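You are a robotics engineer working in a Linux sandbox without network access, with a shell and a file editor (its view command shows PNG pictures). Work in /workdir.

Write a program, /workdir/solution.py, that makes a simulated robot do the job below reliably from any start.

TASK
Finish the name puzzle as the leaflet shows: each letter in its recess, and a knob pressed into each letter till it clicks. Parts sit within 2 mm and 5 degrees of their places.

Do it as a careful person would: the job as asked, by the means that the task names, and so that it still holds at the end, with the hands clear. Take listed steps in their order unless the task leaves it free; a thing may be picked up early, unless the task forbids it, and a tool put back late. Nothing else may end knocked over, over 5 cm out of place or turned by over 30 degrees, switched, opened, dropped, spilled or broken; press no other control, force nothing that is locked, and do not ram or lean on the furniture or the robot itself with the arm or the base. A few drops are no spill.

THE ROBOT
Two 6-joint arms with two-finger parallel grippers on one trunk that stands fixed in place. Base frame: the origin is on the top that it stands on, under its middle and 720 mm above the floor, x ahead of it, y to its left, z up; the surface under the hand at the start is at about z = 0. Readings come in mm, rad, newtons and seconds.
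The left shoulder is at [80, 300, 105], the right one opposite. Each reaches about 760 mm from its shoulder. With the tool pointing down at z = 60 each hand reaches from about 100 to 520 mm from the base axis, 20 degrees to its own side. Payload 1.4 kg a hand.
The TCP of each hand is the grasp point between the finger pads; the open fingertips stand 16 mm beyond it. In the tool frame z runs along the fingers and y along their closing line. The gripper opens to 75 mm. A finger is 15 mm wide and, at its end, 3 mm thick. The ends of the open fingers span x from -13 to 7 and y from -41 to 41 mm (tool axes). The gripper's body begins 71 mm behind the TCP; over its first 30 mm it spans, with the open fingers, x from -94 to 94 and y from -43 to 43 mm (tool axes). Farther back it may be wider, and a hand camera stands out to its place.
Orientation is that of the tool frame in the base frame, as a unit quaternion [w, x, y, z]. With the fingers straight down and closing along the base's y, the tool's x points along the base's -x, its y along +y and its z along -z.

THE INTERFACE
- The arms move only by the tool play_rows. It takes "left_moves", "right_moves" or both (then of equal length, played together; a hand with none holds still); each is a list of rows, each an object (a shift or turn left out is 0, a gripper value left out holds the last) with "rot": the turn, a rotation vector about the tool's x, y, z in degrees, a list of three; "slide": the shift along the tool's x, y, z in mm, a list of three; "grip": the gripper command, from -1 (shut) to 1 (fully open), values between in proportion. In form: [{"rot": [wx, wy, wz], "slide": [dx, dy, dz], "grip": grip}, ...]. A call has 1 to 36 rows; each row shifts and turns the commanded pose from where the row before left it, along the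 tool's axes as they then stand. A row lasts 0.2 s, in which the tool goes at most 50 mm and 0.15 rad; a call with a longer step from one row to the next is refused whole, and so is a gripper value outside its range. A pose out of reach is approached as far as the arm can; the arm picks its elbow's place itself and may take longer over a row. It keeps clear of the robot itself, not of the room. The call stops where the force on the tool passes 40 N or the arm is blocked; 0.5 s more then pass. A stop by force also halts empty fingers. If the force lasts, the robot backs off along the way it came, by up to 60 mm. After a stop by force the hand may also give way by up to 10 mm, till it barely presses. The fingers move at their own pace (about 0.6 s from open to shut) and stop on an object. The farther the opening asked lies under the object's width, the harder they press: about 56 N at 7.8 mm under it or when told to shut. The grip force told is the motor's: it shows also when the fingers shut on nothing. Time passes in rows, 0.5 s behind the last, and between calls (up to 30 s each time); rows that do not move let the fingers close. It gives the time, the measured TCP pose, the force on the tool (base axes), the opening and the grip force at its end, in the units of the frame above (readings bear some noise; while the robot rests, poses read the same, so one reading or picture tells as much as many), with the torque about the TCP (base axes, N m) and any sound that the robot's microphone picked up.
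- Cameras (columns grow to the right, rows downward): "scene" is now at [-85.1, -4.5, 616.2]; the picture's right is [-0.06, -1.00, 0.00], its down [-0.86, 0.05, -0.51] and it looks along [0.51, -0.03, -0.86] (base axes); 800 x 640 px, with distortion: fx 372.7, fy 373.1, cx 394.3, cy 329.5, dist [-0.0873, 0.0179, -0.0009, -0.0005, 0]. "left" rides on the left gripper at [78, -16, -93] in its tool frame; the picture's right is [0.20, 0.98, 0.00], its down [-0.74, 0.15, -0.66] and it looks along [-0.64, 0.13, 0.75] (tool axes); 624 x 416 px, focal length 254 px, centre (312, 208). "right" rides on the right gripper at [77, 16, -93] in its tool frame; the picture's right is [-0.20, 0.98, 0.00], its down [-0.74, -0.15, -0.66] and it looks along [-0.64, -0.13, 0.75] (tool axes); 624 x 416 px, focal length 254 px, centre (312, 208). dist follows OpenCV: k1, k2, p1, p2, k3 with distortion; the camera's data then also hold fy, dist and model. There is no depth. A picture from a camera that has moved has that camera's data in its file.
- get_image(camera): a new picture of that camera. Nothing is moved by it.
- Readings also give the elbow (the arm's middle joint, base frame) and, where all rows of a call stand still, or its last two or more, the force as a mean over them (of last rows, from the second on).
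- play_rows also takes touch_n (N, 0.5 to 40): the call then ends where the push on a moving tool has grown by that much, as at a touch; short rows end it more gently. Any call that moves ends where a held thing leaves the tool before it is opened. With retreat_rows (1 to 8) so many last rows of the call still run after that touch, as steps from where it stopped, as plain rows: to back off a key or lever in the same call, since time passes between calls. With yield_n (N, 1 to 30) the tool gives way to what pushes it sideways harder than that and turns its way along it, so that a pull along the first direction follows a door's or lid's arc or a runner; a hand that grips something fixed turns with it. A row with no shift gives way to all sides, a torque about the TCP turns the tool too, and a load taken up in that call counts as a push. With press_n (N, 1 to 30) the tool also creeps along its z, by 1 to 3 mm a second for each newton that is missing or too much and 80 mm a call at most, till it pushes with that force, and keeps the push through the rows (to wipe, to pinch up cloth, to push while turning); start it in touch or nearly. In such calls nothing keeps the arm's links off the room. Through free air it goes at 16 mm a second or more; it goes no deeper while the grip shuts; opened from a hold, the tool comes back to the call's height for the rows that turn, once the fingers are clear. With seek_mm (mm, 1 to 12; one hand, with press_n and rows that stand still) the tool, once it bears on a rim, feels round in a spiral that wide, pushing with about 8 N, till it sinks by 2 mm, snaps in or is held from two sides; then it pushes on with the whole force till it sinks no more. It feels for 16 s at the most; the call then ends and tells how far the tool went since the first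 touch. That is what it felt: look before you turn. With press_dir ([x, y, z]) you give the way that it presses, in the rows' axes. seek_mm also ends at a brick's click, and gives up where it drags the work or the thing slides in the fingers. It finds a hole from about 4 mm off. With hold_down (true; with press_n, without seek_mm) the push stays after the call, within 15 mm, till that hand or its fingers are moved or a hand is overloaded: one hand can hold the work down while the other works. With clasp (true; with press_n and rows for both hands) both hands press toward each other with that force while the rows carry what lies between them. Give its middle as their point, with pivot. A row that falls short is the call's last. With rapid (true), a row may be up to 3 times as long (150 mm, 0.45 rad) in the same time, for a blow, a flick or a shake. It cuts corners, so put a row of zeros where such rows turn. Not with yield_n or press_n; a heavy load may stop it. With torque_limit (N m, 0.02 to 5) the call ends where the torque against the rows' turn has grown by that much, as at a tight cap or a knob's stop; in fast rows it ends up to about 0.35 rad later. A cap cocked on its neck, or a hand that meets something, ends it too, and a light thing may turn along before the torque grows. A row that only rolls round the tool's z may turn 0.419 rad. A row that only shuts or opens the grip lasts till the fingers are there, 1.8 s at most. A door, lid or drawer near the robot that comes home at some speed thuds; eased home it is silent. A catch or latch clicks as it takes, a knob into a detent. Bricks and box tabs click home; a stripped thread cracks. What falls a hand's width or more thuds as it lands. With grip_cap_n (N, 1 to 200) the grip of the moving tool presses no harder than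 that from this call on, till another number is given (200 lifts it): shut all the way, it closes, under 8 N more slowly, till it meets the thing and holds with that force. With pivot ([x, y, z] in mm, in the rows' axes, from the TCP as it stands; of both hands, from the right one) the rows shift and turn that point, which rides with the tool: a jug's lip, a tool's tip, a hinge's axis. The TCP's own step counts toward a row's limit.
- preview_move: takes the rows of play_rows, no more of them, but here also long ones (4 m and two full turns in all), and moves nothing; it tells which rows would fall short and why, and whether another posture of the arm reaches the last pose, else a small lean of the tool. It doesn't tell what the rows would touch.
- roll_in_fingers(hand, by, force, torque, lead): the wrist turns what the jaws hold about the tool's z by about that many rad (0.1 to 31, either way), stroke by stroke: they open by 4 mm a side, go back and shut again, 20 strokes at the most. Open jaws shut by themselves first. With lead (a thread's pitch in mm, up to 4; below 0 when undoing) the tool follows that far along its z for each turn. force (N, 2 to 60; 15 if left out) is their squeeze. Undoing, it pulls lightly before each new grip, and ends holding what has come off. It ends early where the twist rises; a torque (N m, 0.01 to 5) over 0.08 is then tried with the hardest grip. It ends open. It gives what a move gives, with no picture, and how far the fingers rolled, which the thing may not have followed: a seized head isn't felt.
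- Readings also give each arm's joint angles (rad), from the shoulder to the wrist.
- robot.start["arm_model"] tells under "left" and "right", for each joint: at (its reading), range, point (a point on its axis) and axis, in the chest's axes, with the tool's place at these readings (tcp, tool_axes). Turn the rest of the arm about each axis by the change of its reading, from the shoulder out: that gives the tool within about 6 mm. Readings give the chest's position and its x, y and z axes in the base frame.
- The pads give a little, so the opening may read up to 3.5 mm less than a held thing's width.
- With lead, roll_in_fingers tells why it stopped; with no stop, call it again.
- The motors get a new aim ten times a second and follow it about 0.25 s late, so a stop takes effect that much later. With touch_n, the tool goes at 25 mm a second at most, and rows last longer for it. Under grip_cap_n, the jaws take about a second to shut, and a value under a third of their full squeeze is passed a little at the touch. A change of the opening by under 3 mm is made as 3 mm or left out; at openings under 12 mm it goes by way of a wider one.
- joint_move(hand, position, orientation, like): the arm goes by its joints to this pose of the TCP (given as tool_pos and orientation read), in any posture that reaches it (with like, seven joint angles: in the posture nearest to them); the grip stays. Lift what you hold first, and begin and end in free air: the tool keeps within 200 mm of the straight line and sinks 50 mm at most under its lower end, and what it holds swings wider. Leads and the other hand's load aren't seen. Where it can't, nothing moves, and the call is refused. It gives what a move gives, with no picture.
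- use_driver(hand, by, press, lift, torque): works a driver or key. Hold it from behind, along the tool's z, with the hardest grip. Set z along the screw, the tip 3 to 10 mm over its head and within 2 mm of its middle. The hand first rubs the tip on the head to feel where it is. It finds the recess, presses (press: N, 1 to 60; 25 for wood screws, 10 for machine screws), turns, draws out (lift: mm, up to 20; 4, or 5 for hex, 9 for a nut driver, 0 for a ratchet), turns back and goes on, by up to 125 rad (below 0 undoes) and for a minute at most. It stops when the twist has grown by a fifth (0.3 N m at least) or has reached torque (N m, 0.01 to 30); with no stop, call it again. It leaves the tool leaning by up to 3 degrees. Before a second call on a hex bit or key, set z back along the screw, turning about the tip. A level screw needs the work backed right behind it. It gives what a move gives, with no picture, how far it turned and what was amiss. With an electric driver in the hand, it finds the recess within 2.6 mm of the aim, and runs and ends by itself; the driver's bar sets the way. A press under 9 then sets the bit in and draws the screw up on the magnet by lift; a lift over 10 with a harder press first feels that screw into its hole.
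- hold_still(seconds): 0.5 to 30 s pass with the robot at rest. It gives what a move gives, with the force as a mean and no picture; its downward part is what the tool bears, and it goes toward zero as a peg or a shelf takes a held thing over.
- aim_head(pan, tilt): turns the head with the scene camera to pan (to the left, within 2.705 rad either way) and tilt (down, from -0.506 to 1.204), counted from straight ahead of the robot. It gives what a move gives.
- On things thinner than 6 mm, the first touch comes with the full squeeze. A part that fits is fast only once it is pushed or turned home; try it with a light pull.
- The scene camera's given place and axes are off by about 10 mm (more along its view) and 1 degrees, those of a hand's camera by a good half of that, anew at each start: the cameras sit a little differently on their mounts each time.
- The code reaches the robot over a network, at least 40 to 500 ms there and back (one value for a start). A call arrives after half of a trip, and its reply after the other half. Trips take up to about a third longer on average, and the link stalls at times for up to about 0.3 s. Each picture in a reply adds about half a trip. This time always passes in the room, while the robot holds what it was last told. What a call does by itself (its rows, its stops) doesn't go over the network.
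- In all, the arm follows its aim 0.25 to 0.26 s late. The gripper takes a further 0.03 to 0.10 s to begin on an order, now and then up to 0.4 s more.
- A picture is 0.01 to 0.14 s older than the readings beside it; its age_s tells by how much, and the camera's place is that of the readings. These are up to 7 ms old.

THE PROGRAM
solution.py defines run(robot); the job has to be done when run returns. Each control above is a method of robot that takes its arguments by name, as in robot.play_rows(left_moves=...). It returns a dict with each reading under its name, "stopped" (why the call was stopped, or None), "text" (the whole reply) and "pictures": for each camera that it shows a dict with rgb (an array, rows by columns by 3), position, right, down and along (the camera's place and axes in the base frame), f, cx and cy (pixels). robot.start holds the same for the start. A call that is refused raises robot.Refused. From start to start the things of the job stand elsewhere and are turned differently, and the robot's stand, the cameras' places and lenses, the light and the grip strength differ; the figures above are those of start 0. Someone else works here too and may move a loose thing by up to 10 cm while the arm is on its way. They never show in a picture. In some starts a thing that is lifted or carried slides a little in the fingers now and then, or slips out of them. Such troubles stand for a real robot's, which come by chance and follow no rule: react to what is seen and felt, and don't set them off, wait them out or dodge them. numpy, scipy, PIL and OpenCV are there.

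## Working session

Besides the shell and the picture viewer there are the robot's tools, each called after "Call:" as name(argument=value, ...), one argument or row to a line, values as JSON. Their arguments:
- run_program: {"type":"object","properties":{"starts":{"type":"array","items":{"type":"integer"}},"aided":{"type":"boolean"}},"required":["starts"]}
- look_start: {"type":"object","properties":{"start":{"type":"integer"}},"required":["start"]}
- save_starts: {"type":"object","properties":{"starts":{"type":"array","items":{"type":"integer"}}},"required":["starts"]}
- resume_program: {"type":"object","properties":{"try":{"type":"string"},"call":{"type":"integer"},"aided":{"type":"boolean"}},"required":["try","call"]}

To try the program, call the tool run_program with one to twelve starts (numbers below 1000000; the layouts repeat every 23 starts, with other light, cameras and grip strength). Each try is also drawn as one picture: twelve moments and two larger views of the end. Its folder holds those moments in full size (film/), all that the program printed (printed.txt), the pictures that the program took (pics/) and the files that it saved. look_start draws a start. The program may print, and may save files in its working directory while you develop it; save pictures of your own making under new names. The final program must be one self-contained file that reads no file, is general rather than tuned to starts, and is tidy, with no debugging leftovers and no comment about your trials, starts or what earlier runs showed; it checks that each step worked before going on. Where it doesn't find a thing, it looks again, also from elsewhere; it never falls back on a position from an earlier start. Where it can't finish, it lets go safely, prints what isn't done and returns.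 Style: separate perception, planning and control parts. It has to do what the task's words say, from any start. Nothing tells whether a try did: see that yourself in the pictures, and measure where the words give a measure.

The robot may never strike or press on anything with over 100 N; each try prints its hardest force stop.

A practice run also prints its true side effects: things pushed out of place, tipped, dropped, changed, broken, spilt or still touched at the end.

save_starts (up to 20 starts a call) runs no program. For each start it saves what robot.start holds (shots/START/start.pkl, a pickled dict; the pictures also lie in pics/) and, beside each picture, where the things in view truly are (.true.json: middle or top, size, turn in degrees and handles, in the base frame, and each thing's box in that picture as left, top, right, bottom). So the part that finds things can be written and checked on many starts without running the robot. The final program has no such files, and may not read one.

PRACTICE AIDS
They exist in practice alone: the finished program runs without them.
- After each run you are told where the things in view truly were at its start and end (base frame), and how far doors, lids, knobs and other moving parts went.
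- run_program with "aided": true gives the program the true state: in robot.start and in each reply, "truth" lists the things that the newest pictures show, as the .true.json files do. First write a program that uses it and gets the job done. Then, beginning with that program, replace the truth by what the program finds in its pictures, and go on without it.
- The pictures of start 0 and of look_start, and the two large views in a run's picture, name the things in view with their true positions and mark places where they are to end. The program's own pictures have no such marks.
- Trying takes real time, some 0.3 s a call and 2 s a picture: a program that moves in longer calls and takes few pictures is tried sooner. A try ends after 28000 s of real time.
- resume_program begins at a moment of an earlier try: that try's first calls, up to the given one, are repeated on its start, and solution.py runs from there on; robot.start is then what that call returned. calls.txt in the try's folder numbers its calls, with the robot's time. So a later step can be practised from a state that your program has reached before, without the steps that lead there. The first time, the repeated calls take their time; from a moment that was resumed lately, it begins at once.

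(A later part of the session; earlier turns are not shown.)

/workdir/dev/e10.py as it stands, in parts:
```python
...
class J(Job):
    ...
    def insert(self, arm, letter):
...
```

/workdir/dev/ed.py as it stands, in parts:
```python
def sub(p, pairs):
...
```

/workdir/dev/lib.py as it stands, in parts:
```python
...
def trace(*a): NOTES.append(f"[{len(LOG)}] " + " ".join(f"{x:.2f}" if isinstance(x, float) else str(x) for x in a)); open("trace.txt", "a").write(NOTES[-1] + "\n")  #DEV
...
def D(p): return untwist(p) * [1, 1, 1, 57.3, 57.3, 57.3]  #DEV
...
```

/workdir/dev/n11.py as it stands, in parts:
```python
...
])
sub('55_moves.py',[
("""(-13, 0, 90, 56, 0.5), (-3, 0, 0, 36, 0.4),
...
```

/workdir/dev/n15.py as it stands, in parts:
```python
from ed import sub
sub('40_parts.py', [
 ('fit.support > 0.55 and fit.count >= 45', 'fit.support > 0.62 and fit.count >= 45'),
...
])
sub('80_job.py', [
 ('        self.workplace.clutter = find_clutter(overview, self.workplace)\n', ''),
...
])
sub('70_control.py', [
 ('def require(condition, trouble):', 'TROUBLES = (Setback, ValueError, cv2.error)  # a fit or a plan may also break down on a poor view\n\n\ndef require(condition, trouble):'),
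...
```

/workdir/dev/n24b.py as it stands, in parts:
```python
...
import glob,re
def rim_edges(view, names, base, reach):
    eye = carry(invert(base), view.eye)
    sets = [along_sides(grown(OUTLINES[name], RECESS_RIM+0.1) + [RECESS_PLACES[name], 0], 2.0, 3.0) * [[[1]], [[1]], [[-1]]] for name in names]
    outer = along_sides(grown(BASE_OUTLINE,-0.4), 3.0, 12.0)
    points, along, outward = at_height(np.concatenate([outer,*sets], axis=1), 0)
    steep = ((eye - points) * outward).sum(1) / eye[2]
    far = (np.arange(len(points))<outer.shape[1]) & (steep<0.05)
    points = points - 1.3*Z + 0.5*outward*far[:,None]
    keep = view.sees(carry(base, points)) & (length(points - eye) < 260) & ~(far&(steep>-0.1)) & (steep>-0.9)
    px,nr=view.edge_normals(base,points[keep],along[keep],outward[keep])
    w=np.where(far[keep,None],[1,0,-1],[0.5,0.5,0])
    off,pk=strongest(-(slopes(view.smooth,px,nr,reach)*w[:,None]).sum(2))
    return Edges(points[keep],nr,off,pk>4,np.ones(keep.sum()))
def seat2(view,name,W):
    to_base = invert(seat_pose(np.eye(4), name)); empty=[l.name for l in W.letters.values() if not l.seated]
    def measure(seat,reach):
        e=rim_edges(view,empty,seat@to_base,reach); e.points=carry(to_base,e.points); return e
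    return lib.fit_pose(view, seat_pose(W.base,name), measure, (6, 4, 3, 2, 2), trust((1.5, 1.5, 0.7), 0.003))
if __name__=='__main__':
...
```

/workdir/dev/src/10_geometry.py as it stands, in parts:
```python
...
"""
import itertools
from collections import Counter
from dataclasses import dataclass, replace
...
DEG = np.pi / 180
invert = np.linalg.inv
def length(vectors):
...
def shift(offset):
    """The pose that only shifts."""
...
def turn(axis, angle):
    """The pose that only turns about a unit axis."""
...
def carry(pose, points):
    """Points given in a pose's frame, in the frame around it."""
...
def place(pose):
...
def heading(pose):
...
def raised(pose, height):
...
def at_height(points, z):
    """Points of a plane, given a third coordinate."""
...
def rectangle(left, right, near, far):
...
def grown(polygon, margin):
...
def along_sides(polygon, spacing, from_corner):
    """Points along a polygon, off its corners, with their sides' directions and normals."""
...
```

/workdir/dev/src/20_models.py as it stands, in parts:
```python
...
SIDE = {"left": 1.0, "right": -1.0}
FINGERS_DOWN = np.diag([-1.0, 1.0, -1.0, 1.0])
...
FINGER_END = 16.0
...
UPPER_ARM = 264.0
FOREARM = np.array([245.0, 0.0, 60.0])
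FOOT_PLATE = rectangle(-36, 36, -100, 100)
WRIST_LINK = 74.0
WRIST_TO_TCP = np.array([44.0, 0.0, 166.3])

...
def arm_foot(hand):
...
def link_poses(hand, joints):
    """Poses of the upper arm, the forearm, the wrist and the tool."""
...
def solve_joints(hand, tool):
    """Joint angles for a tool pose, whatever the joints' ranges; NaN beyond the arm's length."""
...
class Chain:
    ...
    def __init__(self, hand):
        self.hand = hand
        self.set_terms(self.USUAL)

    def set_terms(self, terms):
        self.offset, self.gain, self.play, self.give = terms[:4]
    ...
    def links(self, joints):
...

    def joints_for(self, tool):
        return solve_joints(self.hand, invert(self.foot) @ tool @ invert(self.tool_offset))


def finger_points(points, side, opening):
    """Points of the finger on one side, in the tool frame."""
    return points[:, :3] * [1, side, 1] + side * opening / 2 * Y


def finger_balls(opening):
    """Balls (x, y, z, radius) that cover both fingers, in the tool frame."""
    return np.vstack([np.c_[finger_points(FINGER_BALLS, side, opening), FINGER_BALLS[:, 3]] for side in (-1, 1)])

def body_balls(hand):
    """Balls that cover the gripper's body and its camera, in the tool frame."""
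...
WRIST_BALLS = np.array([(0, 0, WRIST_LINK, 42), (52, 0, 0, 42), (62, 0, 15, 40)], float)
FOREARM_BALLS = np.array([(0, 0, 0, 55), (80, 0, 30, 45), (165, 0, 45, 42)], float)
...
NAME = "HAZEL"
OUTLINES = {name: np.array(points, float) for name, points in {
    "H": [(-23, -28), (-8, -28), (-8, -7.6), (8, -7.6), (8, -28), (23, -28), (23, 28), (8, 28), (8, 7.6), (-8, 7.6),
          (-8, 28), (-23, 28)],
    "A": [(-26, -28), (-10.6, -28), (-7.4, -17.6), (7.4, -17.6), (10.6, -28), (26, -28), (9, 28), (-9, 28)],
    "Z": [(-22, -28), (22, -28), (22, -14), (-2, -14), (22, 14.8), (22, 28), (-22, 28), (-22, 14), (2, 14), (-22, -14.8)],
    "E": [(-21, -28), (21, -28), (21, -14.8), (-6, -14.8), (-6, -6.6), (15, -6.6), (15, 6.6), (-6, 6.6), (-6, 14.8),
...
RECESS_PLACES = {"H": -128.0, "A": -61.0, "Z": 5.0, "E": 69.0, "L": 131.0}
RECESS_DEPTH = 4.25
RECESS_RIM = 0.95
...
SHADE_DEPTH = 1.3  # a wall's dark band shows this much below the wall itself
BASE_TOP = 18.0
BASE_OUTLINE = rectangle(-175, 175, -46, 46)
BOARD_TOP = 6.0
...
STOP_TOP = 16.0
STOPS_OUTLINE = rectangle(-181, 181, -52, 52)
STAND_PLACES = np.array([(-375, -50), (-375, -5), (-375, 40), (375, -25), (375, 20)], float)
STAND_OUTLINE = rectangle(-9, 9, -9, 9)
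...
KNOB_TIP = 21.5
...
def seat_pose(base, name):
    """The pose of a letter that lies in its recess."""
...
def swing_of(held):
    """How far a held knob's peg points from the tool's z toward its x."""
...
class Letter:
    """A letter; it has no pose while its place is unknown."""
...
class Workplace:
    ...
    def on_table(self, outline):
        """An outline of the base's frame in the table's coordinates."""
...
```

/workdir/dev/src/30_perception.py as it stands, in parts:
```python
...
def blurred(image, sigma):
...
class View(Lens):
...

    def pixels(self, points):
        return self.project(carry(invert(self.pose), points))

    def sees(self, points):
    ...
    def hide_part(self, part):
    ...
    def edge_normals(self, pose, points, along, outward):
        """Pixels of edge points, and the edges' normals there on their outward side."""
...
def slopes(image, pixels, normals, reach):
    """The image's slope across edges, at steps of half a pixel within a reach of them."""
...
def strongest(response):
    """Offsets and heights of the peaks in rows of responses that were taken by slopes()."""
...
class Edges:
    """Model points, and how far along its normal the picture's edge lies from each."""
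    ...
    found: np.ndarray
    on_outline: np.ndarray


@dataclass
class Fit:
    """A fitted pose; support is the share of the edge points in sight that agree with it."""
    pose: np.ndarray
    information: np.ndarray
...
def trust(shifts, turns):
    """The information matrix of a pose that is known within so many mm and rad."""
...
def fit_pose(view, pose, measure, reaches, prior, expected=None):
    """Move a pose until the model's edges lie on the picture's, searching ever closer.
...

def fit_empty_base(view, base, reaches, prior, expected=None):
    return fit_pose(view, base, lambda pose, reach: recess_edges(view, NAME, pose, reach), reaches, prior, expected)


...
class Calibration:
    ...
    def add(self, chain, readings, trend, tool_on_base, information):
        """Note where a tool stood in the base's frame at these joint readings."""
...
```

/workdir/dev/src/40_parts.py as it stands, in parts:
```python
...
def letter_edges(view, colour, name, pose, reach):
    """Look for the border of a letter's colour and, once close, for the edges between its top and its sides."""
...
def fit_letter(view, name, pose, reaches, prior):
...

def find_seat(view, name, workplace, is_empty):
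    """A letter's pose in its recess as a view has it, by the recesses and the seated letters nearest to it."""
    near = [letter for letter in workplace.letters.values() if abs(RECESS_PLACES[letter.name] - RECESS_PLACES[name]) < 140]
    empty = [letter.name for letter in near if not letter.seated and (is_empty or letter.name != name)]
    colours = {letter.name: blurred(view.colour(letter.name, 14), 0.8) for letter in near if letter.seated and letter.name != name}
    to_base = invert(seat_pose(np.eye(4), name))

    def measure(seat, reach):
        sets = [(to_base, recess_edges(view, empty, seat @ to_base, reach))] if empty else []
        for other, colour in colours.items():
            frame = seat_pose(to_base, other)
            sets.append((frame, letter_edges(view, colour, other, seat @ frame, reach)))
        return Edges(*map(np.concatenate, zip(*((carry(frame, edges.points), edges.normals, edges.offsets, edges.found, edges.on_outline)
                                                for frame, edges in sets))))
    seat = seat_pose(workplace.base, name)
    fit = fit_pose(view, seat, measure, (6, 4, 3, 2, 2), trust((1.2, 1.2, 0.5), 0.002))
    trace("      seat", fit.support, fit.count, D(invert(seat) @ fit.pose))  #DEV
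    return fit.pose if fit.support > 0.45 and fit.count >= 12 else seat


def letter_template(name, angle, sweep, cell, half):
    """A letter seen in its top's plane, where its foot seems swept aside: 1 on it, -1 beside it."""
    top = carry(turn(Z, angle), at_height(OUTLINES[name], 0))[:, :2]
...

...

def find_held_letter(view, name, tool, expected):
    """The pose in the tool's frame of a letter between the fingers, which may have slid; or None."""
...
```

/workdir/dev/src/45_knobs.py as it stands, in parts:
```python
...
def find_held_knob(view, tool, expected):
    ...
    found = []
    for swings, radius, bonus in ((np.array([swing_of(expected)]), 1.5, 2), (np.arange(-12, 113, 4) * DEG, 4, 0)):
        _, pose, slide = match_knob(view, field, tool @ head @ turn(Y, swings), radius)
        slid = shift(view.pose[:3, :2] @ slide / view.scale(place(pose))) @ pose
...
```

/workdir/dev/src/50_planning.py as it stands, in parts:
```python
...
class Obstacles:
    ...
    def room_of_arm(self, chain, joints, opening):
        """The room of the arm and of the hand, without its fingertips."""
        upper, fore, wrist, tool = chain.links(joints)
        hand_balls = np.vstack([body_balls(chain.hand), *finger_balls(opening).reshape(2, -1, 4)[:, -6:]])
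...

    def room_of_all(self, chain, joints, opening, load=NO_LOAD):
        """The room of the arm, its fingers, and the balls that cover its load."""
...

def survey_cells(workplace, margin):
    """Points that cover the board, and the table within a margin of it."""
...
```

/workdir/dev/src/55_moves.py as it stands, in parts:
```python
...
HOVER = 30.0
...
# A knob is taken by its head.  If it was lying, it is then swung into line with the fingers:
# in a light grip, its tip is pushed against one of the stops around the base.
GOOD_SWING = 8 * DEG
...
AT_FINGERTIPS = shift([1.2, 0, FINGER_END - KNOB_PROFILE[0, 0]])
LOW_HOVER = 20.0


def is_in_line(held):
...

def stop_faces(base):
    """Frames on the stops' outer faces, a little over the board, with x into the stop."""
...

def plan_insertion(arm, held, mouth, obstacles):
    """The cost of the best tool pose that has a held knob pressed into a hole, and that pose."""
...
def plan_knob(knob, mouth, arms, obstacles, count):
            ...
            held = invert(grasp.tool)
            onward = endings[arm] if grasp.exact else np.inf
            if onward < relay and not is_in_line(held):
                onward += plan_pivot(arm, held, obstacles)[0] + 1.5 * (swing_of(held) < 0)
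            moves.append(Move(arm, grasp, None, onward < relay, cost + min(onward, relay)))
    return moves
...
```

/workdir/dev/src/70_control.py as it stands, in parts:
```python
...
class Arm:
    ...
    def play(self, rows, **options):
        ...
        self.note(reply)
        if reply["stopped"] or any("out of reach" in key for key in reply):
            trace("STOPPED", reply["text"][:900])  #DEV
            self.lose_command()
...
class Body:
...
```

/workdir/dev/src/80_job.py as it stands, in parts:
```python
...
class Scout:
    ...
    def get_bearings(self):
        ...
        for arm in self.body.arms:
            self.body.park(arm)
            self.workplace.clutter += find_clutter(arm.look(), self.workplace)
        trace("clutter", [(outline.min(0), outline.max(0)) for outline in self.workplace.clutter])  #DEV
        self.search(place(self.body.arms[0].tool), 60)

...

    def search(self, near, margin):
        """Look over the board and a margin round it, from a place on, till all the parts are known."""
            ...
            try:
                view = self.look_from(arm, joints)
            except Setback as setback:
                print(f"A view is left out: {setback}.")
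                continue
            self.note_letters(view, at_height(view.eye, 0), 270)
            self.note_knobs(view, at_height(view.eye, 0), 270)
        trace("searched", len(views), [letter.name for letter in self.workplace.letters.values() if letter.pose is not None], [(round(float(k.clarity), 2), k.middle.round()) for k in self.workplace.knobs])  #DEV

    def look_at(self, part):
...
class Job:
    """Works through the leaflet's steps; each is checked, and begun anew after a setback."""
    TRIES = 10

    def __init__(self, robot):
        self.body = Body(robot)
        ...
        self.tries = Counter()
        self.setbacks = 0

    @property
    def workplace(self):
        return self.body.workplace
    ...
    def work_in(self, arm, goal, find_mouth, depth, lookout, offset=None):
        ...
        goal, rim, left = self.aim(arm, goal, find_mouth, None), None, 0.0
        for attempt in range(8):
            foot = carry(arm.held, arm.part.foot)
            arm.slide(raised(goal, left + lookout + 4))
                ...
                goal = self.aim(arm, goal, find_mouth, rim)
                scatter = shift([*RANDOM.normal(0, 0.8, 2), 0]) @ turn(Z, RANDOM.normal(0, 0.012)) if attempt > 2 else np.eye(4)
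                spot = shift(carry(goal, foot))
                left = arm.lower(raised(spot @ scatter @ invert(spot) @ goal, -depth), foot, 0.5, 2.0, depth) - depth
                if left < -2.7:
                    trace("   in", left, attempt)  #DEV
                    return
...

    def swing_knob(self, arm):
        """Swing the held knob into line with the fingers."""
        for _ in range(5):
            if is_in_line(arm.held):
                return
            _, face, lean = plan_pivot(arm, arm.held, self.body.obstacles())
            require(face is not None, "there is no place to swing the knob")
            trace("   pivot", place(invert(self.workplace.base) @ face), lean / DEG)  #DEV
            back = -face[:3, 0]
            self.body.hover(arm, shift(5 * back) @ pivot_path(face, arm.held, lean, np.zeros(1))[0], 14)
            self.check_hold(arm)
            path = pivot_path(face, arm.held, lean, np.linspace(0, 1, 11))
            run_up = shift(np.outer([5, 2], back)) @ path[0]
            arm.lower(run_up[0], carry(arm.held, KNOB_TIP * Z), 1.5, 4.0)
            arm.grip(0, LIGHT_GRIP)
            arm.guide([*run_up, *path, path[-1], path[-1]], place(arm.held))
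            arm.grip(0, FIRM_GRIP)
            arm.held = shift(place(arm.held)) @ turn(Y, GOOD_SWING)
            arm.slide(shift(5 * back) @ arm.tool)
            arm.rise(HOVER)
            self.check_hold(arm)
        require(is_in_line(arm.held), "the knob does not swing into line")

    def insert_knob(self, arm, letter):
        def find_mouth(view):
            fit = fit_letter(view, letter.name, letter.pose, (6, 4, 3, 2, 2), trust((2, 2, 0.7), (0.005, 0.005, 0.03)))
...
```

```bash
cd /workdir/dev; cat n25.py; python n25.py | tail -90; grep -l "lies in the way of the E" ../runs/024*/trace.txt
```

```text
from ov import *
for w in (0,1):
  O=pickle.load(open(f'ins{w}.pkl','rb'))
  for key in ('old','new'):
    A=[]
    for o in O:
        rel=o[key][0]
        if o['ok']:
            A.append(rel[-1]); 
            if w==0 and key=='new': print(o['run'],o['i'],o['name'],rel[-1],'eye',o['eye'].round())
    A=np.array(A); print(w,key,'mean',A.mean(0),'sd',A.std(0),'mad',1.48*np.median(np.abs(A-np.median(A,0)),0))
O=pickle.load(open('ins0.pkl','rb'))
for o in O:
    if not o['ok']:
        rel=o['new'][0]; k=max(0,len(rel)-7); print('   F',o['run'],o['i'],o['name'],rel[k:-1].mean(0),o['left'])
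start29 31 A [-3.6  -1.42 -7.33 -0.06 -0.09  0.39] eye [ 81.  21. 126.]
start29 38 Z [ 0.25 -0.11 -4.84  0.26 -0.41  0.04] eye [-59. -22. 151.]
start29 47 E [-0.68  0.03 -5.01 -0.06 -0.45  0.16] eye [-74. -21. 145.]
start29 70 L [-1.19  0.53 -3.3   0.09  0.02  0.62] eye [-84. -24. 147.]
start30 22 H [-0.68  0.61 -3.71 -0.03  0.02 -0.15] eye [ 16. -96. 111.]
start30 47 Z [-0.47  0.23 -6.13  0.11  0.3  -0.01] eye [-17.  39. 135.]
start30 53 E [-1.08 -0.42 -3.88  0.17  0.3   0.34] eye [ 97.  -8. 111.]
start30 66 L [ 3.52  0.18  2.98  0.18  0.23 -0.16] eye [ 81. -14. 120.]
start32 16 H [-0.25  0.8  -4.61  0.45 -0.15  0.04] eye [ 18. -87. 115.]
start32 22 A [-0.63  0.78 -4.85  0.04  0.25  0.46] eye [-31. -19. 144.]
start32 28 Z [ 0.58 -0.23 -3.88 -0.24  0.19 -0.24] eye [-51. -19. 137.]
start32 37 E [-1.01  1.43 -3.15 -0.02 -0.02  0.4 ] eye [-68. -20. 132.]
start32 46 L [-1.35 -0.75 -1.74 -0.07 -0.13  0.11] eye [-79. -22. 130.]
start34 21 H [ 0.15  0.45 -4.19 -0.24  0.31  0.32] eye [ 12. -86. 109.]
start34 27 A [-1.38  0.53 -4.54 -0.27  0.46 -0.15] eye [ 42.  20. 133.]
start34 39 Z [ 0.6   0.45 -2.23  0.02  0.05  0.06] eye [-83. -11. 117.]
start34 49 E [ 0.72 -0.33 -3.79  0.04  0.32 -0.11] eye [ 67. -21. 118.]
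start34 58 L [ 0.39 -0.59 -1.62  0.03 -0.66 -0.22] eye [ 66. -22. 116.]
start38 17 H [ 0.45 -0.97 -3.95  0.86  0.08 -0.36] eye [ 12.  46. 152.]
start38 24 A [ 0.45  0.23 -4.19 -0.1   0.33 -0.12] eye [ 30.  36. 153.]
start38 35 Z [ 0.66 -0.5  -5.3  -0.03  0.15 -0.55] eye [-86. -22. 108.]
start38 41 E [-0.37 -0.18 -4.54  0.44  0.8  -0.07] eye [ 50.  -8. 155.]
start38 50 L [ 0.93 -0.04 -6.36  0.17  0.32 -0.02] eye [-75.   9. 147.]
start42 23 H [ 0.51  0.8  -3.36  0.14 -0.27  0.02] eye [ 22.  49. 144.]
start42 29 A [-0.38  0.06 -4.75 -0.03  0.24  0.18] eye [ 33.   7. 139.]
start42 36 Z [ 0.63 -0.15 -3.94 -0.07  0.14  0.1 ] eye [-86. -17. 122.]
start42 42 E [ 0.53 -0.33 -3.04 -0.05  0.2   0.09] eye [ 50. -20. 136.]
start42 51 L [ 0.19  0.27 -6.19 -0.16  0.02 -0.09] eye [-58.  22. 136.]
0 new mean [-0.12  0.06 -4.07  0.05  0.08  0.03] sd [1.05 0.57 1.65 0.22 0.28 0.24] mad [0.91 0.52 1.09 0.17 0.23 0.19]
1 old mean [-0.39  0.13 -3.96  0.08  0.07  0.05] sd [0.85 0.48 0.72 0.22 0.25 0.21] mad [0.68 0.42 0.43 0.17 0.23 0.13]
1 new mean [-0.17  0.08 -3.96  0.05  0.08  0.03] sd [0.63 0.5  0.72 0.22 0.28 0.24] mad [0.79 0.45 0.43 0.17 0.23 0.19]
   F start24 39 E [-0.04 -0.31 -0.62  0.26  0.26  0.14] -0.1
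   F start24 49 L [ 0.81  0.01 -2.26  0.37  0.33  0.01] -2.11
   F start24 50 L [ 0.73 -0.03 -2.56  0.23  0.16  0.09] -2.01
   F start24 51 L [ 1.38 -0.75 -0.87  0.15 -0.07 -0.93] -0.6
   F start24 52 L [ 0.13  0.75 -0.01  0.2   0.14  0.03] 0.33
   F start24 53 L [ 2.87 -0.07 -1.36  0.29  0.21 -1.02] -1.21
   F start24 54 L [ 1.55 -0.88 -1.09  0.13 -0.03 -0.41] -0.97
   F start24 55 L [ 1.4   0.29 -1.11  0.    0.01 -1.04] -0.95
   F start24 60 L [ 1.33  0.03 -0.91 -0.06 -0.02 -0.15] -0.04
   F start24 61 L [ 1.86  0.27 -0.37  0.18  0.1   0.04] -0.01
   F start24 62 L [-0.03 -1.18 -1.25  0.06  0.12  0.39] -0.77
   F start24 63 L [ 1.14 -0.08 -0.72 -0.04 -0.11  0.03] 0.23
   F start24 64 L [ 1.55 -0.07 -1.21  0.22  0.04 -0.16] -0.43
   F start24 65 L [ 2.32 -0.12 -0.57  0.06  0.06  0.16] -0.64
   F start24 66 L [ 1.39  0.15 -0.96  0.06  0.06 -0.7 ] -0.27
   F start24 71 L [ 2.44  0.54 -0.74  0.14 -0.01 -0.03] 0.56
   F start24 72 L [ 2.11  0.63 -0.1   0.17  0.15 -0.05] -0.23
   F start24 73 L [ 2.89 -0.4  -0.25  0.39  0.09  0.76] -0.46
   F start24 74 L [ 2.24  0.34 -0.27  0.16  0.13 -0.63] -0.89
   F start24 75 L [ 3.01  0.89 -0.48  0.13  0.03  0.58] -0.35
   F start24 76 L [ 0.21  0.97 -1.56  0.25  0.2  -2.14] -1.7
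   F start26 53 L [ 0.64  3.11 -6.79 -0.43 -0.21  0.02] -0.55
   F start26 54 L [ 1.57  4.75 -1.59 -0.2  -0.21  0.12] 4.71
   F start26 55 L [ 0.31  2.92 -1.83  0.02 -0.06 -0.3 ] 0.02
   F start29 26 A [-2.41 -0.87 -8.43  0.14 -0.05 -0.26] -1.31
   F start29 27 A [-2.53 -0.97 -7.44  0.3  -0.13 -0.14] -0.73
   F start29 28 A [-2.51 -0.34 -7.71 -0.14 -0.29 -0.1 ] -1.97
   F start29 29 A [-1.39  0.09 -7.36 -0.1   0.06  0.42] -1.86
   F start29 30 A [-0.87 -0.27 -7.2  -0.35  0.01 -1.15] -1.92
   F start29 56 L [-1.79 -0.03 -1.19  0.15 -0.34  0.2 ] -1.67
   F start29 57 L [-2.28  0.36 -1.46  0.19 -0.33  0.29] -1.48
   F start29 58 L [-3.82  0.98  0.28  0.16 -0.25  0.6 ] 0.46
   F start29 59 L [-1.97 -0.09 -0.84  0.22 -0.27 -0.03] -1.82
   F start29 60 L [-2.08  0.73 -0.71  0.1  -0.32  0.88] -1.37
   F start29 61 L [-1.85  0.36 -0.44 -0.03 -0.08  0.22] -1.92
   F start29 62 L [-0.39  0.17 -1.14  0.1  -0.52  0.58] -1.82
   F start29 67 L [-2.79 -0.11 -1.04 -0.02  0.14  0.09] -0.52
   F start29 68 L [-0.08  1.06 -1.6   0.01 -0.18  0.15] -1.65
   F start29 69 L [-3.09 -0.12 -0.61  0.12 -0.24 -0.19] -0.01
   F start30 62 L [ 3.85 -0.48  3.97  0.31  0.13 -0.17] 0.16
   F start30 63 L [ 4.52 -0.36  4.57  0.2   0.35 -0.06] -2.56
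   F start30 64 L [ 5.41 -0.3   5.86  0.02  0.03 -0.75] 0.38
   F start30 65 L [ 7.01 -0.63  6.71  0.19  0.24  0.55] 0.62
   F start34 33 Z [ 1.54  0.21 -0.48 -0.18  0.12  0.11] -2.23
   F start34 34 Z [ 2.23  0.57 -0.22 -0.17  0.05  0.07] -1.79
   F start34 35 Z [ 2.23 -0.86 -0.15 -0.23  0.38  0.11] -0.12
   F start34 36 Z [ 2.42  0.81  0.58  0.01 -0.12 -1.12] -2.25
   F start34 37 Z [ 2.06 -0.55 -0.78  0.01 -0.19 -0.56] -2.57
   F start34 38 Z [ 1.33 -0.73  3.9  -0.02  0.15 -0.12] -0.75
   F start38 23 A [ 0.27 -0.22 -1.97 -0.12  0.39  0.09] -0.88
   F start38 30 Z [-0.19 -0.03 -0.75 -0.06  0.27  0.07] -0.1
   F start38 31 Z [ 1.48  0.61 -1.02  0.17 -0.03  0.02] -1.2
   F start38 32 Z [-0.74 -0.47 -0.97 -0.05  0.24  0.08] -0.17
   F start38 33 Z [-1.05  1.38 -0.61 -0.19  0.42 -0.19] -0.2
   F start38 34 Z [ 1.69 -1.3  -1.12 -0.05  0.25  1.14] -0.85
   F start42 20 H [-0.18  0.27 -1.95  0.06 -0.47  0.03] -1.14
   F start42 21 H [ 0.04  0.07 -1.66  0.   -0.16 -0.02] -2.01
   F start42 22 H [ 0.98 -1.3  -0.34 -0.1  -0.29  0.68] -0.45
   F start42 35 Z [-3.54 -0.53 -0.19 -0.28  0.27 -0.02] 4.65
../runs/024_start26/trace.txt
```

```bash
cd /workdir/dev; cp -r src src_bak5; cat c11.py; grep -n "STOP_TOP" src/*.py
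```

```text
from ov import *
lib.trace=lambda *a:print(*[f'{x:.2f}' if isinstance(x,float) else x for x in a]) if 'recess' in a[0] else None
G=load('021')
for i,name,k in [(17,'H',0),(23,'A',1),(29,'H',2),(29,'A',2),(34,'Z',2),(40,'E',3),(65,'E',4),(66,'E',4),(71,'E',4),(71,'Z',4),(72,'E',4),(73,'A',4),(73,'Z',4),(65,'L',4),(66,'L',4),(71,'L',4),(72,'L',4),(73,'L',4)]+[(116,n,4) for n in 'HAZE']:
    l=G['views'][i]; v=mkview(l); W=Workplace(G['base'])
    for n in NAME[:k]: W.letters[n].seated=True; W.letters[n].pose=seat_pose(W.base,n); W.letters[n].has_knob=i>100
    v.hide_knobs(W); print(i,end=' '); seat_misfit(v,name,W)
src/20_models.py:180:STOP_TOP = 16.0
src/20_models.py:289:        return self.base @ shift(at_height(STAND_PLACES, STOP_TOP - BASE_TOP))
src/20_models.py:309:        levels = ((BOARD_OUTLINE, BOARD_TOP), (STOPS_OUTLINE, STOP_TOP), (BASE_OUTLINE, BASE_TOP))
src/30_perception.py:122:            self.hide_solid(np.vstack([at_height(outline, BOARD_TOP), at_height(outline, STOP_TOP)]))
src/50_planning.py:26:        add(workplace.on_table(STOPS_OUTLINE), STOP_TOP)
src/50_planning.py:28:            add(workplace.on_table(stand + STAND_OUTLINE), STOP_TOP)
```

```bash
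cd /workdir/dev; cat > /tmp/e.py <<'E'
import sys; sys.path.insert(0,'/workdir/dev')
from ed import sub
sub('10_geometry.py',[("import itertools\n","import copy\nimport itertools\n")])
sub('20_models.py',[
("STOP_TOP = 16.0\n","STOP_TOP = 12.0\n"),
("STAND_PLACES = np","STAND_TOP = 16.0\nSTAND_PLACES = np"),
("at_height(STAND_PLACES, STOP_TOP - BASE_TOP)","at_height(STAND_PLACES, STAND_TOP - BASE_TOP)"),
("FOOT_PLATE = rectangle(-36, 36, -100, 100)\n","FOOT_PLATE = rectangle(-36, 36, -100, 100)\nFOOT_BOX = np.array([38.0, 108.0, 59.0])  # how far the robot keeps its hands from an arm's foot\n"),
("""        self.hand = hand
        self.set_terms(self.USUAL)
""","""        self.hand = hand
        self.berth = 0.0  # extra room for the hand to keep from its own arm
        self.set_terms(self.USUAL)
"""),
("""    def joints_for(self, tool):
        return solve_joints(self.hand, invert(self.foot) @ tool @ invert(self.tool_offset))
""","""    def joints_for(self, tool):
        return solve_joints(self.hand, invert(self.foot) @ tool @ invert(self.tool_offset))

    def own_room(self, joints, opening):
        \"\"\"The hand's room from its own arm's foot, shoulder and upper arm, which the robot guards by its readings.\"\"\"
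        upper, _, _, tool = link_poses(self.hand, joints - self.offset)
        balls = np.vstack([body_balls(self.hand), finger_balls(opening)])
        to_foot = length(np.maximum(np.abs(carry(tool, balls[:, :3]) - arm_foot(self.hand)) - FOOT_BOX, 0))
        limb = carry(invert(upper) @ tool, balls[:, :3])
        to_limb = length(limb - np.clip(limb[..., 2:], 0, UPPER_ARM) * Z) - 30
        return (np.minimum(np.minimum(to_foot, to_limb), length(limb + 4 * Z) - 50) - balls[:, 3]).min(axis=-1) - 3 - self.berth
"""),
])
sub('30_perception.py',[
("at_height(outline, STOP_TOP)]))","at_height(outline, STAND_TOP)]))"),
("""    def pixels(self, points):
""","""    def without(self, parts):
        \"\"\"The same view with some parts marked as hidden.\"\"\"
        view = copy.copy(self)
        view.hidden = self.hidden.copy()
        for part in parts:
            view.hide_part(part)
        return view

    def pixels(self, points):
"""),
("""    on_outline: np.ndarray

""","""    on_outline: np.ndarray

    def picked(self, frame, stride=1):
        \"\"\"Every so many of the points, in a frame around their own.\"\"\"
        return [column[::stride] for column in (carry(frame, self.points), self.normals, self.offsets, self.found, self.on_outline)]

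"""),
("""def fit_empty_base(view""","""def rim_edges(view, names, base, reach):
    \"\"\"Look for the rims of the base and of empty recesses, where the light wood ends.\"\"\"
    eye = carry(invert(base), view.eye)
    outer = along_sides(grown(BASE_OUTLINE, -0.4), 3.0, 12.0)
    inner = [along_sides(grown(OUTLINES[name], RECESS_RIM + 0.1) + [RECESS_PLACES[name], 0], 2.0, 3.0) * [[[1]], [[1]], [[-1]]]
             for name in names]
    points, along, outward = at_height(np.concatenate([outer, *inner], axis=1), 0)
    steepness = ((eye - points) * outward).sum(1) / eye[2]
    on_board = (np.arange(len(points)) < outer.shape[1]) & (steepness < 0.05)  # there the board shows right behind the rim
    points = points - SHADE_DEPTH * Z + 0.5 * outward * on_board[:, None]
    keep = view.sees(carry(base, points)) & (length(points - eye) < 260) & (steepness > -0.9) & ~(on_board & (steepness > -0.1))
    pixels, normals = view.edge_normals(base, points[keep], along[keep], outward[keep])
    tints = np.where(on_board[keep, None, None], [1, 0, -1], [0.5, 0.5, 0])
    offsets, peaks = strongest(-(slopes(view.smooth, pixels, normals, reach) * tints).sum(2))
    return Edges(points[keep], normals, offsets, peaks > 4, np.ones(keep.sum()))


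def fit_empty_base(view"""),
])
sub('40_parts.py',[
(("def find_seat(","def letter_template"),'''def find_seat(view, name, workplace, is_empty):
    """A letter's pose in its recess as a view has it, by the rims; its neighbours count less, since they have some play."""
    filled = [Letter(letter.name, seat_pose(workplace.base, letter.name)) for letter in workplace.letters.values()
              if (not is_empty if letter.name == name else letter.seated)]
    empty = [other for other in NAME if all(letter.name != other for letter in filled)]
    colours = {letter.name: blurred(view.colour(letter.name, 14), 0.8) for letter in filled
               if 0 < abs(RECESS_PLACES[letter.name] - RECESS_PLACES[name]) < 140}
    bare, to_base = view.without(filled), invert(seat_pose(np.eye(4), name))

    def measure(seat, reach):
        sets = [rim_edges(bare, empty, seat @ to_base, reach).picked(to_base)]
        for other, colour in colours.items():
            frame = seat_pose(to_base, other)
            sets.append(letter_edges(view, colour, other, seat @ frame, reach).picked(frame, 2 + 4 * is_empty))
        return Edges(*map(np.concatenate, zip(*sets)))
    seat = seat_pose(workplace.base, name)
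    fit = fit_pose(view, seat, measure, (6, 4, 3, 2, 2), trust((1.5, 1.5, 0.7), 0.003))
    trace("      seat", fit.support, fit.count, D(invert(seat) @ fit.pose))  #DEV
    return fit.pose if fit.support > 0.45 and fit.count >= 12 else seat


'''),
])
sub('45_knobs.py',[
("""    for swings, radius, bonus in ((np.array([swing_of(expected)]), 1.5, 2), (np.arange(-12, 113, 4) * DEG, 4, 0)):
""","""    for swings, radius, bonus in ((np.array([swing_of(expected)]), 1.5, 2), (np.arange(-12, 113, 4) * DEG, 4, 0),
                                  (np.arange(-96, -12, 8) * DEG, 3, 0)):
"""),
])
sub('50_planning.py',[
("add(workplace.on_table(stand + STAND_OUTLINE), STOP_TOP)","add(workplace.on_table(stand + STAND_OUTLINE), STAND_TOP)"),
(("        upper, fore, wrist, tool = chain.links(joints)","    def room_of_all"),'''        _, fore, wrist, tool = chain.links(joints)
        hand_balls = np.vstack([body_balls(chain.hand), *finger_balls(opening).reshape(2, -1, 4)[:, -6:]])
        return np.min([self.room(tool, hand_balls), self.room(wrist, WRIST_BALLS), self.room(fore, FOREARM_BALLS[1:]),
                       chain.own_room(joints, opening)], axis=0)

'''),
("def survey_cells(",'''def side_view(arm, obstacles):
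    """Joints from which a hand sees the table beside the board, from high over whatever may lie there."""
    cells = carry(obstacles.workplace.base, [(-SIDE[arm.hand] * u, v, -12) for u in range(440, 720, 30) for v in range(-260, 0, 30)])
    joints, cameras = viewpoints(arm, cells, (290, 420), obstacles, 30, 6000)
    return joints[(coverage(arm.lens, cameras, cells, 520).sum(1) * (place(cameras)[:, 2] > 270)).argmax()]


def survey_cells('''),
])
sub('55_moves.py',[
("# in a light grip, its tip is pushed against one of the stops around the base.","# in a light grip, its tip is pushed against an upright face."),
(("def stop_faces(","def plan_insertion"),'''def upright_faces(workplace):
    """Frames for a knob's tip on the faces that it can be swung against, with x into the face."""
    (end, side), height = STOPS_OUTLINE[2], BOARD_TOP + 1.0 - BASE_TOP
    faces = [(-end, v, 0) for v in (-22, 0, 22)] + [(u, -side, 90) for u in range(-140, 141, 20)]
    stops = [workplace.base @ turn(Z, half) @ shift([u, v, height]) @ turn(Z, angle * DEG) for u, v, angle in faces for half in (0, np.pi)]
    sides = [letter.pose @ shift([*point, RECESS_DEPTH + 4.5]) @ turn(Z, np.arctan2(-normal[1], -normal[0]))
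             for letter in workplace.letters.values() if letter.seated
             for point, _, normal in zip(*along_sides(OUTLINES[letter.name], 14, 7))]
    return np.array(sides if sum(letter.has_knob for letter in workplace.letters.values()) % 2 == WALL_PARITY else stops)


def pivot_path(face, held, lean, shares):
    """Tool poses that swing a held knob about its tip: first from a lean till it is upright, then the tool about its head."""
    excess = swing_of(held) - GOOD_SWING
    leans = np.sign(excess) * np.maximum(min(abs(excess), lean) - abs(excess) * shares, 0)
    tips = shift(np.outer(1.2 * np.abs(np.sin(leans)) - 2.7, X)) @ turn(Z, np.pi * (excess > 0)) @ FINGERS_DOWN
    return face @ (tips @ turn(Y, leans) @ shift(-KNOB_TIP * Z) @ turn(Y, excess * (shares - 1) - GOOD_SWING) @ shift(-place(held)))


def plan_pivot(arm, held, obstacles):
    """The best way to swing a held knob: its cost, the face, and the lean to begin with; a steep knob slips off least."""
    best, excess = (np.inf, None, None), abs(swing_of(held) - GOOD_SWING)
    faces = upright_faces(obstacles.workplace)
    faces = faces[obstacles.to_things(carry(faces, [(-16, 0, 8), (-28, 0, 8)])).min(axis=1) > 11]
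    strains = np.array([strain(arm, spot) / 2 for spot in place(faces)])
    leans = np.unique(np.clip(np.arange(22, 65, 7) * DEG, excess - 45 * DEG, excess))
    for lean, skew in itertools.product(leans, np.array([0, -25, 25]) * DEG):
        tools = pivot_path((faces @ turn(Z, skew) @ shift(2 * X))[:, None], held, lean, np.array([0, lean / excess, 1])).reshape(-1, 4, 4)
        costs = posture_costs(arm.chain, tools, np.full(len(tools), 16.0), obstacles, 14).reshape(-1, 3).mean(axis=1)
        costs += strains + abs(skew) + (lean / (42 * DEG)) ** 3
        if costs.min(initial=np.inf) < best[0]:
            best = (costs.min(), faces[costs.argmin()] @ turn(Z, skew), lean)
    return best


'''),
("""            onward = endings[arm] if grasp.exact else np.inf
            if onward < relay and not is_in_line(held):
                onward += plan_pivot(arm, held, obstacles)[0] + 1.5 * (swing_of(held) < 0)
""","""            onward = endings[arm] if grasp.exact and swing_of(held) > -15 * DEG else np.inf  # else the head hides the peg
            if onward < relay and not is_in_line(held):
                onward += plan_pivot(arm, held, obstacles)[0]
"""),
("LOW_HOVER = 20.0\n","LOW_HOVER = 20.0\nWALL_PARITY = 0\n"),
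])
sub('70_control.py',[
("""        if reply["stopped"] or any("out of reach" in key for key in reply):
""","""        fell_short = any("out of reach" in key for key in reply)
        if reply["stopped"] or fell_short:
            self.chain.berth = (self.chain.berth + 6 * fell_short) % 24
"""),
])
sub('80_job.py',[
("""            self.body.park(arm)
            self.workplace.clutter += find_clutter(arm.look(), self.workplace)
""","""            view = self.try_look(arm, side_view(arm, self.body.obstacles()))
            self.workplace.clutter += find_clutter(view, self.workplace) if view else []
"""),
("self.search(place(self.body.arms[0].tool), 60)","self.search(place(self.body.arms[-1].tool), 60)"),
("""    def search(self, near, margin):""","""    def try_look(self, arm, joints):
        try:
            return self.look_from(arm, joints)
        except Setback as setback:
            print(f"A view is left out: {setback}.")
            return None

    def search(self, near, margin):"""),
("""            try:
                view = self.look_from(arm, joints)
            except Setback as setback:
                print(f"A view is left out: {setback}.")
                continue
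            self.note_letters(view, at_height(view.eye, 0), 270)
            self.note_knobs(view, at_height(view.eye, 0), 270)
""","""            if view := self.try_look(arm, joints):
                self.note_letters(view, at_height(view.eye, 0), 270)
                self.note_knobs(view, at_height(view.eye, 0), 270)
"""),
("""            self.setbacks = 0
        except""","""            self.setbacks = 0
            for arm in self.body.arms:
                arm.chain.berth = 0.0
        except"""),
("""    TRIES = 10
""","""    TRIES = 10
    AIMS = ((0, 0), (0, 0), (0, 0), (1.3, 0), (-1.3, 0), (0, 1.1), (0, -1.1), (2.5, 0), (-2.5, 0))  # along and across the line of sight
"""),
("        for attempt in range(8):\n            foot","        for along, across in self.AIMS:\n            foot"),
("""                scatter = shift([*RANDOM.normal(0, 0.8, 2), 0]) @ turn(Z, RANDOM.normal(0, 0.012)) if attempt > 2 else np.eye(4)
                spot = shift(carry(goal, foot))
                left = arm.lower(raised(spot @ scatter @ invert(spot) @ goal, -depth), foot, 0.5, 2.0, depth) - depth
""","""                left = arm.lower(shift(carry(turn(Z, heading(goal)), [along, across, -depth])) @ goal, foot, 0.5, 2.0, depth) - depth
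"""),
('trace("   in", left, attempt)','trace("   in", left, along, across)'),
(("    def swing_knob(","    def insert_knob"),'''    def swing_knob(self, arm):
        """Swing the held knob into line with the fingers."""
        for _ in range(5):
            if is_in_line(arm.held):
                break
            _, face, lean = plan_pivot(arm, arm.held, self.body.obstacles())
            require(face is not None, "there is no place to swing the knob")
            trace("   pivot", place(invert(self.workplace.base) @ face), lean / DEG)  #DEV
            back = -face[:3, 0]
            self.body.hover(arm, shift(5 * back) @ pivot_path(face, arm.held, lean, np.zeros(1))[0], 14)
            face = shift(sighting_error(self.check_hold(arm), self.workplace, place(face))) @ face
            path = pivot_path(face, arm.held, lean, np.linspace(0, 1, int(abs(swing_of(arm.held) - GOOD_SWING) / (6 * DEG)) + 3))
            run_up = shift([5 * back + Z, 2 * back]) @ path[0]
            arm.grip(0, LIGHT_GRIP)
            arm.lower(run_up[0], carry(arm.held, KNOB_TIP * Z), 1.5, 4.0)
            arm.guide([*run_up, *path, path[-1], path[-1]], place(arm.held))
            arm.grip(0, FIRM_GRIP)
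            arm.held = shift(place(arm.held)) @ turn(Y, GOOD_SWING)
            arm.slide(shift(5 * back) @ arm.tool)
            arm.rise(HOVER)
            self.check_hold(arm)
            require(arm.held[2, 3] < FINGER_END - 2.3, "the knob is sliding out of the fingers")
        require(is_in_line(arm.held), "the knob does not swing into line")

'''),
])
sub('40_parts.py',[("def find_held_letter(",'''def sighting_error(view, workplace, point):
    """How far from where it is thought to be a view shows the seated letter nearest to a point."""
    letter = min((letter for letter in workplace.letters.values() if letter.seated), key=lambda letter: length(letter.middle - point))
    fit = fit_letter(view, letter.name, letter.pose, (6, 4, 3, 2, 2), trust((2, 2, 1.5), (0.005, 0.005, 0.02)))
    trace("   sighted", letter.name, fit.support, fit.count, place(fit.pose) - place(letter.pose))  #DEV
    return (place(fit.pose) - place(letter.pose)) * (fit.support > 0.7 and fit.count >= 20)


def find_held_letter(''')])
E
python /tmp/e.py && ./build.sh && python c11.py
```

```text
2581 solution.py
17    recess H 0.91 103 [ 0.38 -1.06 -0.34  0.25  0.14 -0.15] -0.16 misfit 1.91
23    recess A 0.89 89 [-0.01 -0.78 -1.01 -0.48 -0.3   0.12] -0.64 misfit 2.03
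29    recess H 0.99 110 [ 0.32 -1.46  0.51 -0.29  0.31  0.04] 0.77 misfit 1.39
29    recess A 0.93 82 [ 0.06 -0.05 -0.72 -0.23 -0.02  0.08] -0.60 misfit 0.97
34    recess Z 0.98 129 [ 0.63  0.09 -0.62 -0.2   0.27  0.36] -0.41 misfit 1.55
40    recess E 0.98 131 [ 0.08 -0.39 -0.48 -0.82 -0.19  0.58] -0.00 misfit 1.07
65    recess E 0.94 105 [ 0.68 -0.73  0.01 -0.27  0.22  0.63] 0.22 misfit 1.53
66    recess E 0.98 112 [-0.51 -0.9  -0.54 -0.55  0.32  0.58] -0.16 misfit 1.88
71    recess E 0.92 133 [-0.59  0.16 -1.09  0.15 -0.17  0.46] -0.96 misfit 1.53
71    recess Z 0.91 124 [ 1.23 -0.95  1.12 -0.01 -0.04  0.57] 1.14 misfit 1.36
72    recess E 0.98 112 [ 0.13 -0.55 -0.03 -0.48 -0.09  0.45] 0.25 misfit 0.95
73    recess A 0.87 85 [-0.92 -0.68 -1.42  0.11 -0.11 -0.06] -1.35 misfit 1.47
73    recess Z 0.99 124 [ 0.24  0.06 -0.26  0.17  0.46  0.47] -0.00 misfit 1.13
65    recess L 0.93 91 [ 2.84  0.99  3.27  0.26 -1.8  -2.67] 3.83 misfit 5.39
66    recess L 0.98 63 [ 2.47  0.78  4.01 -1.25  0.36 -2.27] 4.76 misfit 6.74
71    recess L 0.97 99 [-0.42 -2.25  1.11 -5.37  0.58 -1.09] 3.86 misfit 3.51
72    recess L 1.00 64 [-0.62 -2.81  1.65 -6.09  1.24 -1.39] 4.94 misfit 3.74
73    recess L 0.92 58 [-1.2  -2.43  2.73 -1.94  0.66 -1.67] 3.89 misfit 5.22
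116    recess H 0.99 89 [ 1.65 -0.47 -1.24 -1.51  0.39 -0.32] -0.36 misfit 2.72
116    recess A 0.92 59 [-0.95 -0.03  0.08  0.33  0.26  0.03] 0.28 misfit 1.13
116    recess Z 1.00 79 [-0.03  0.15 -0.26 -0.75 -0.27  0.08] 0.21 misfit 0.99
116    recess E 0.91 49 [ 1.94 -0.53 -0.76 -0.8  -0.63 -0.47] -0.15 misfit 1.69
```

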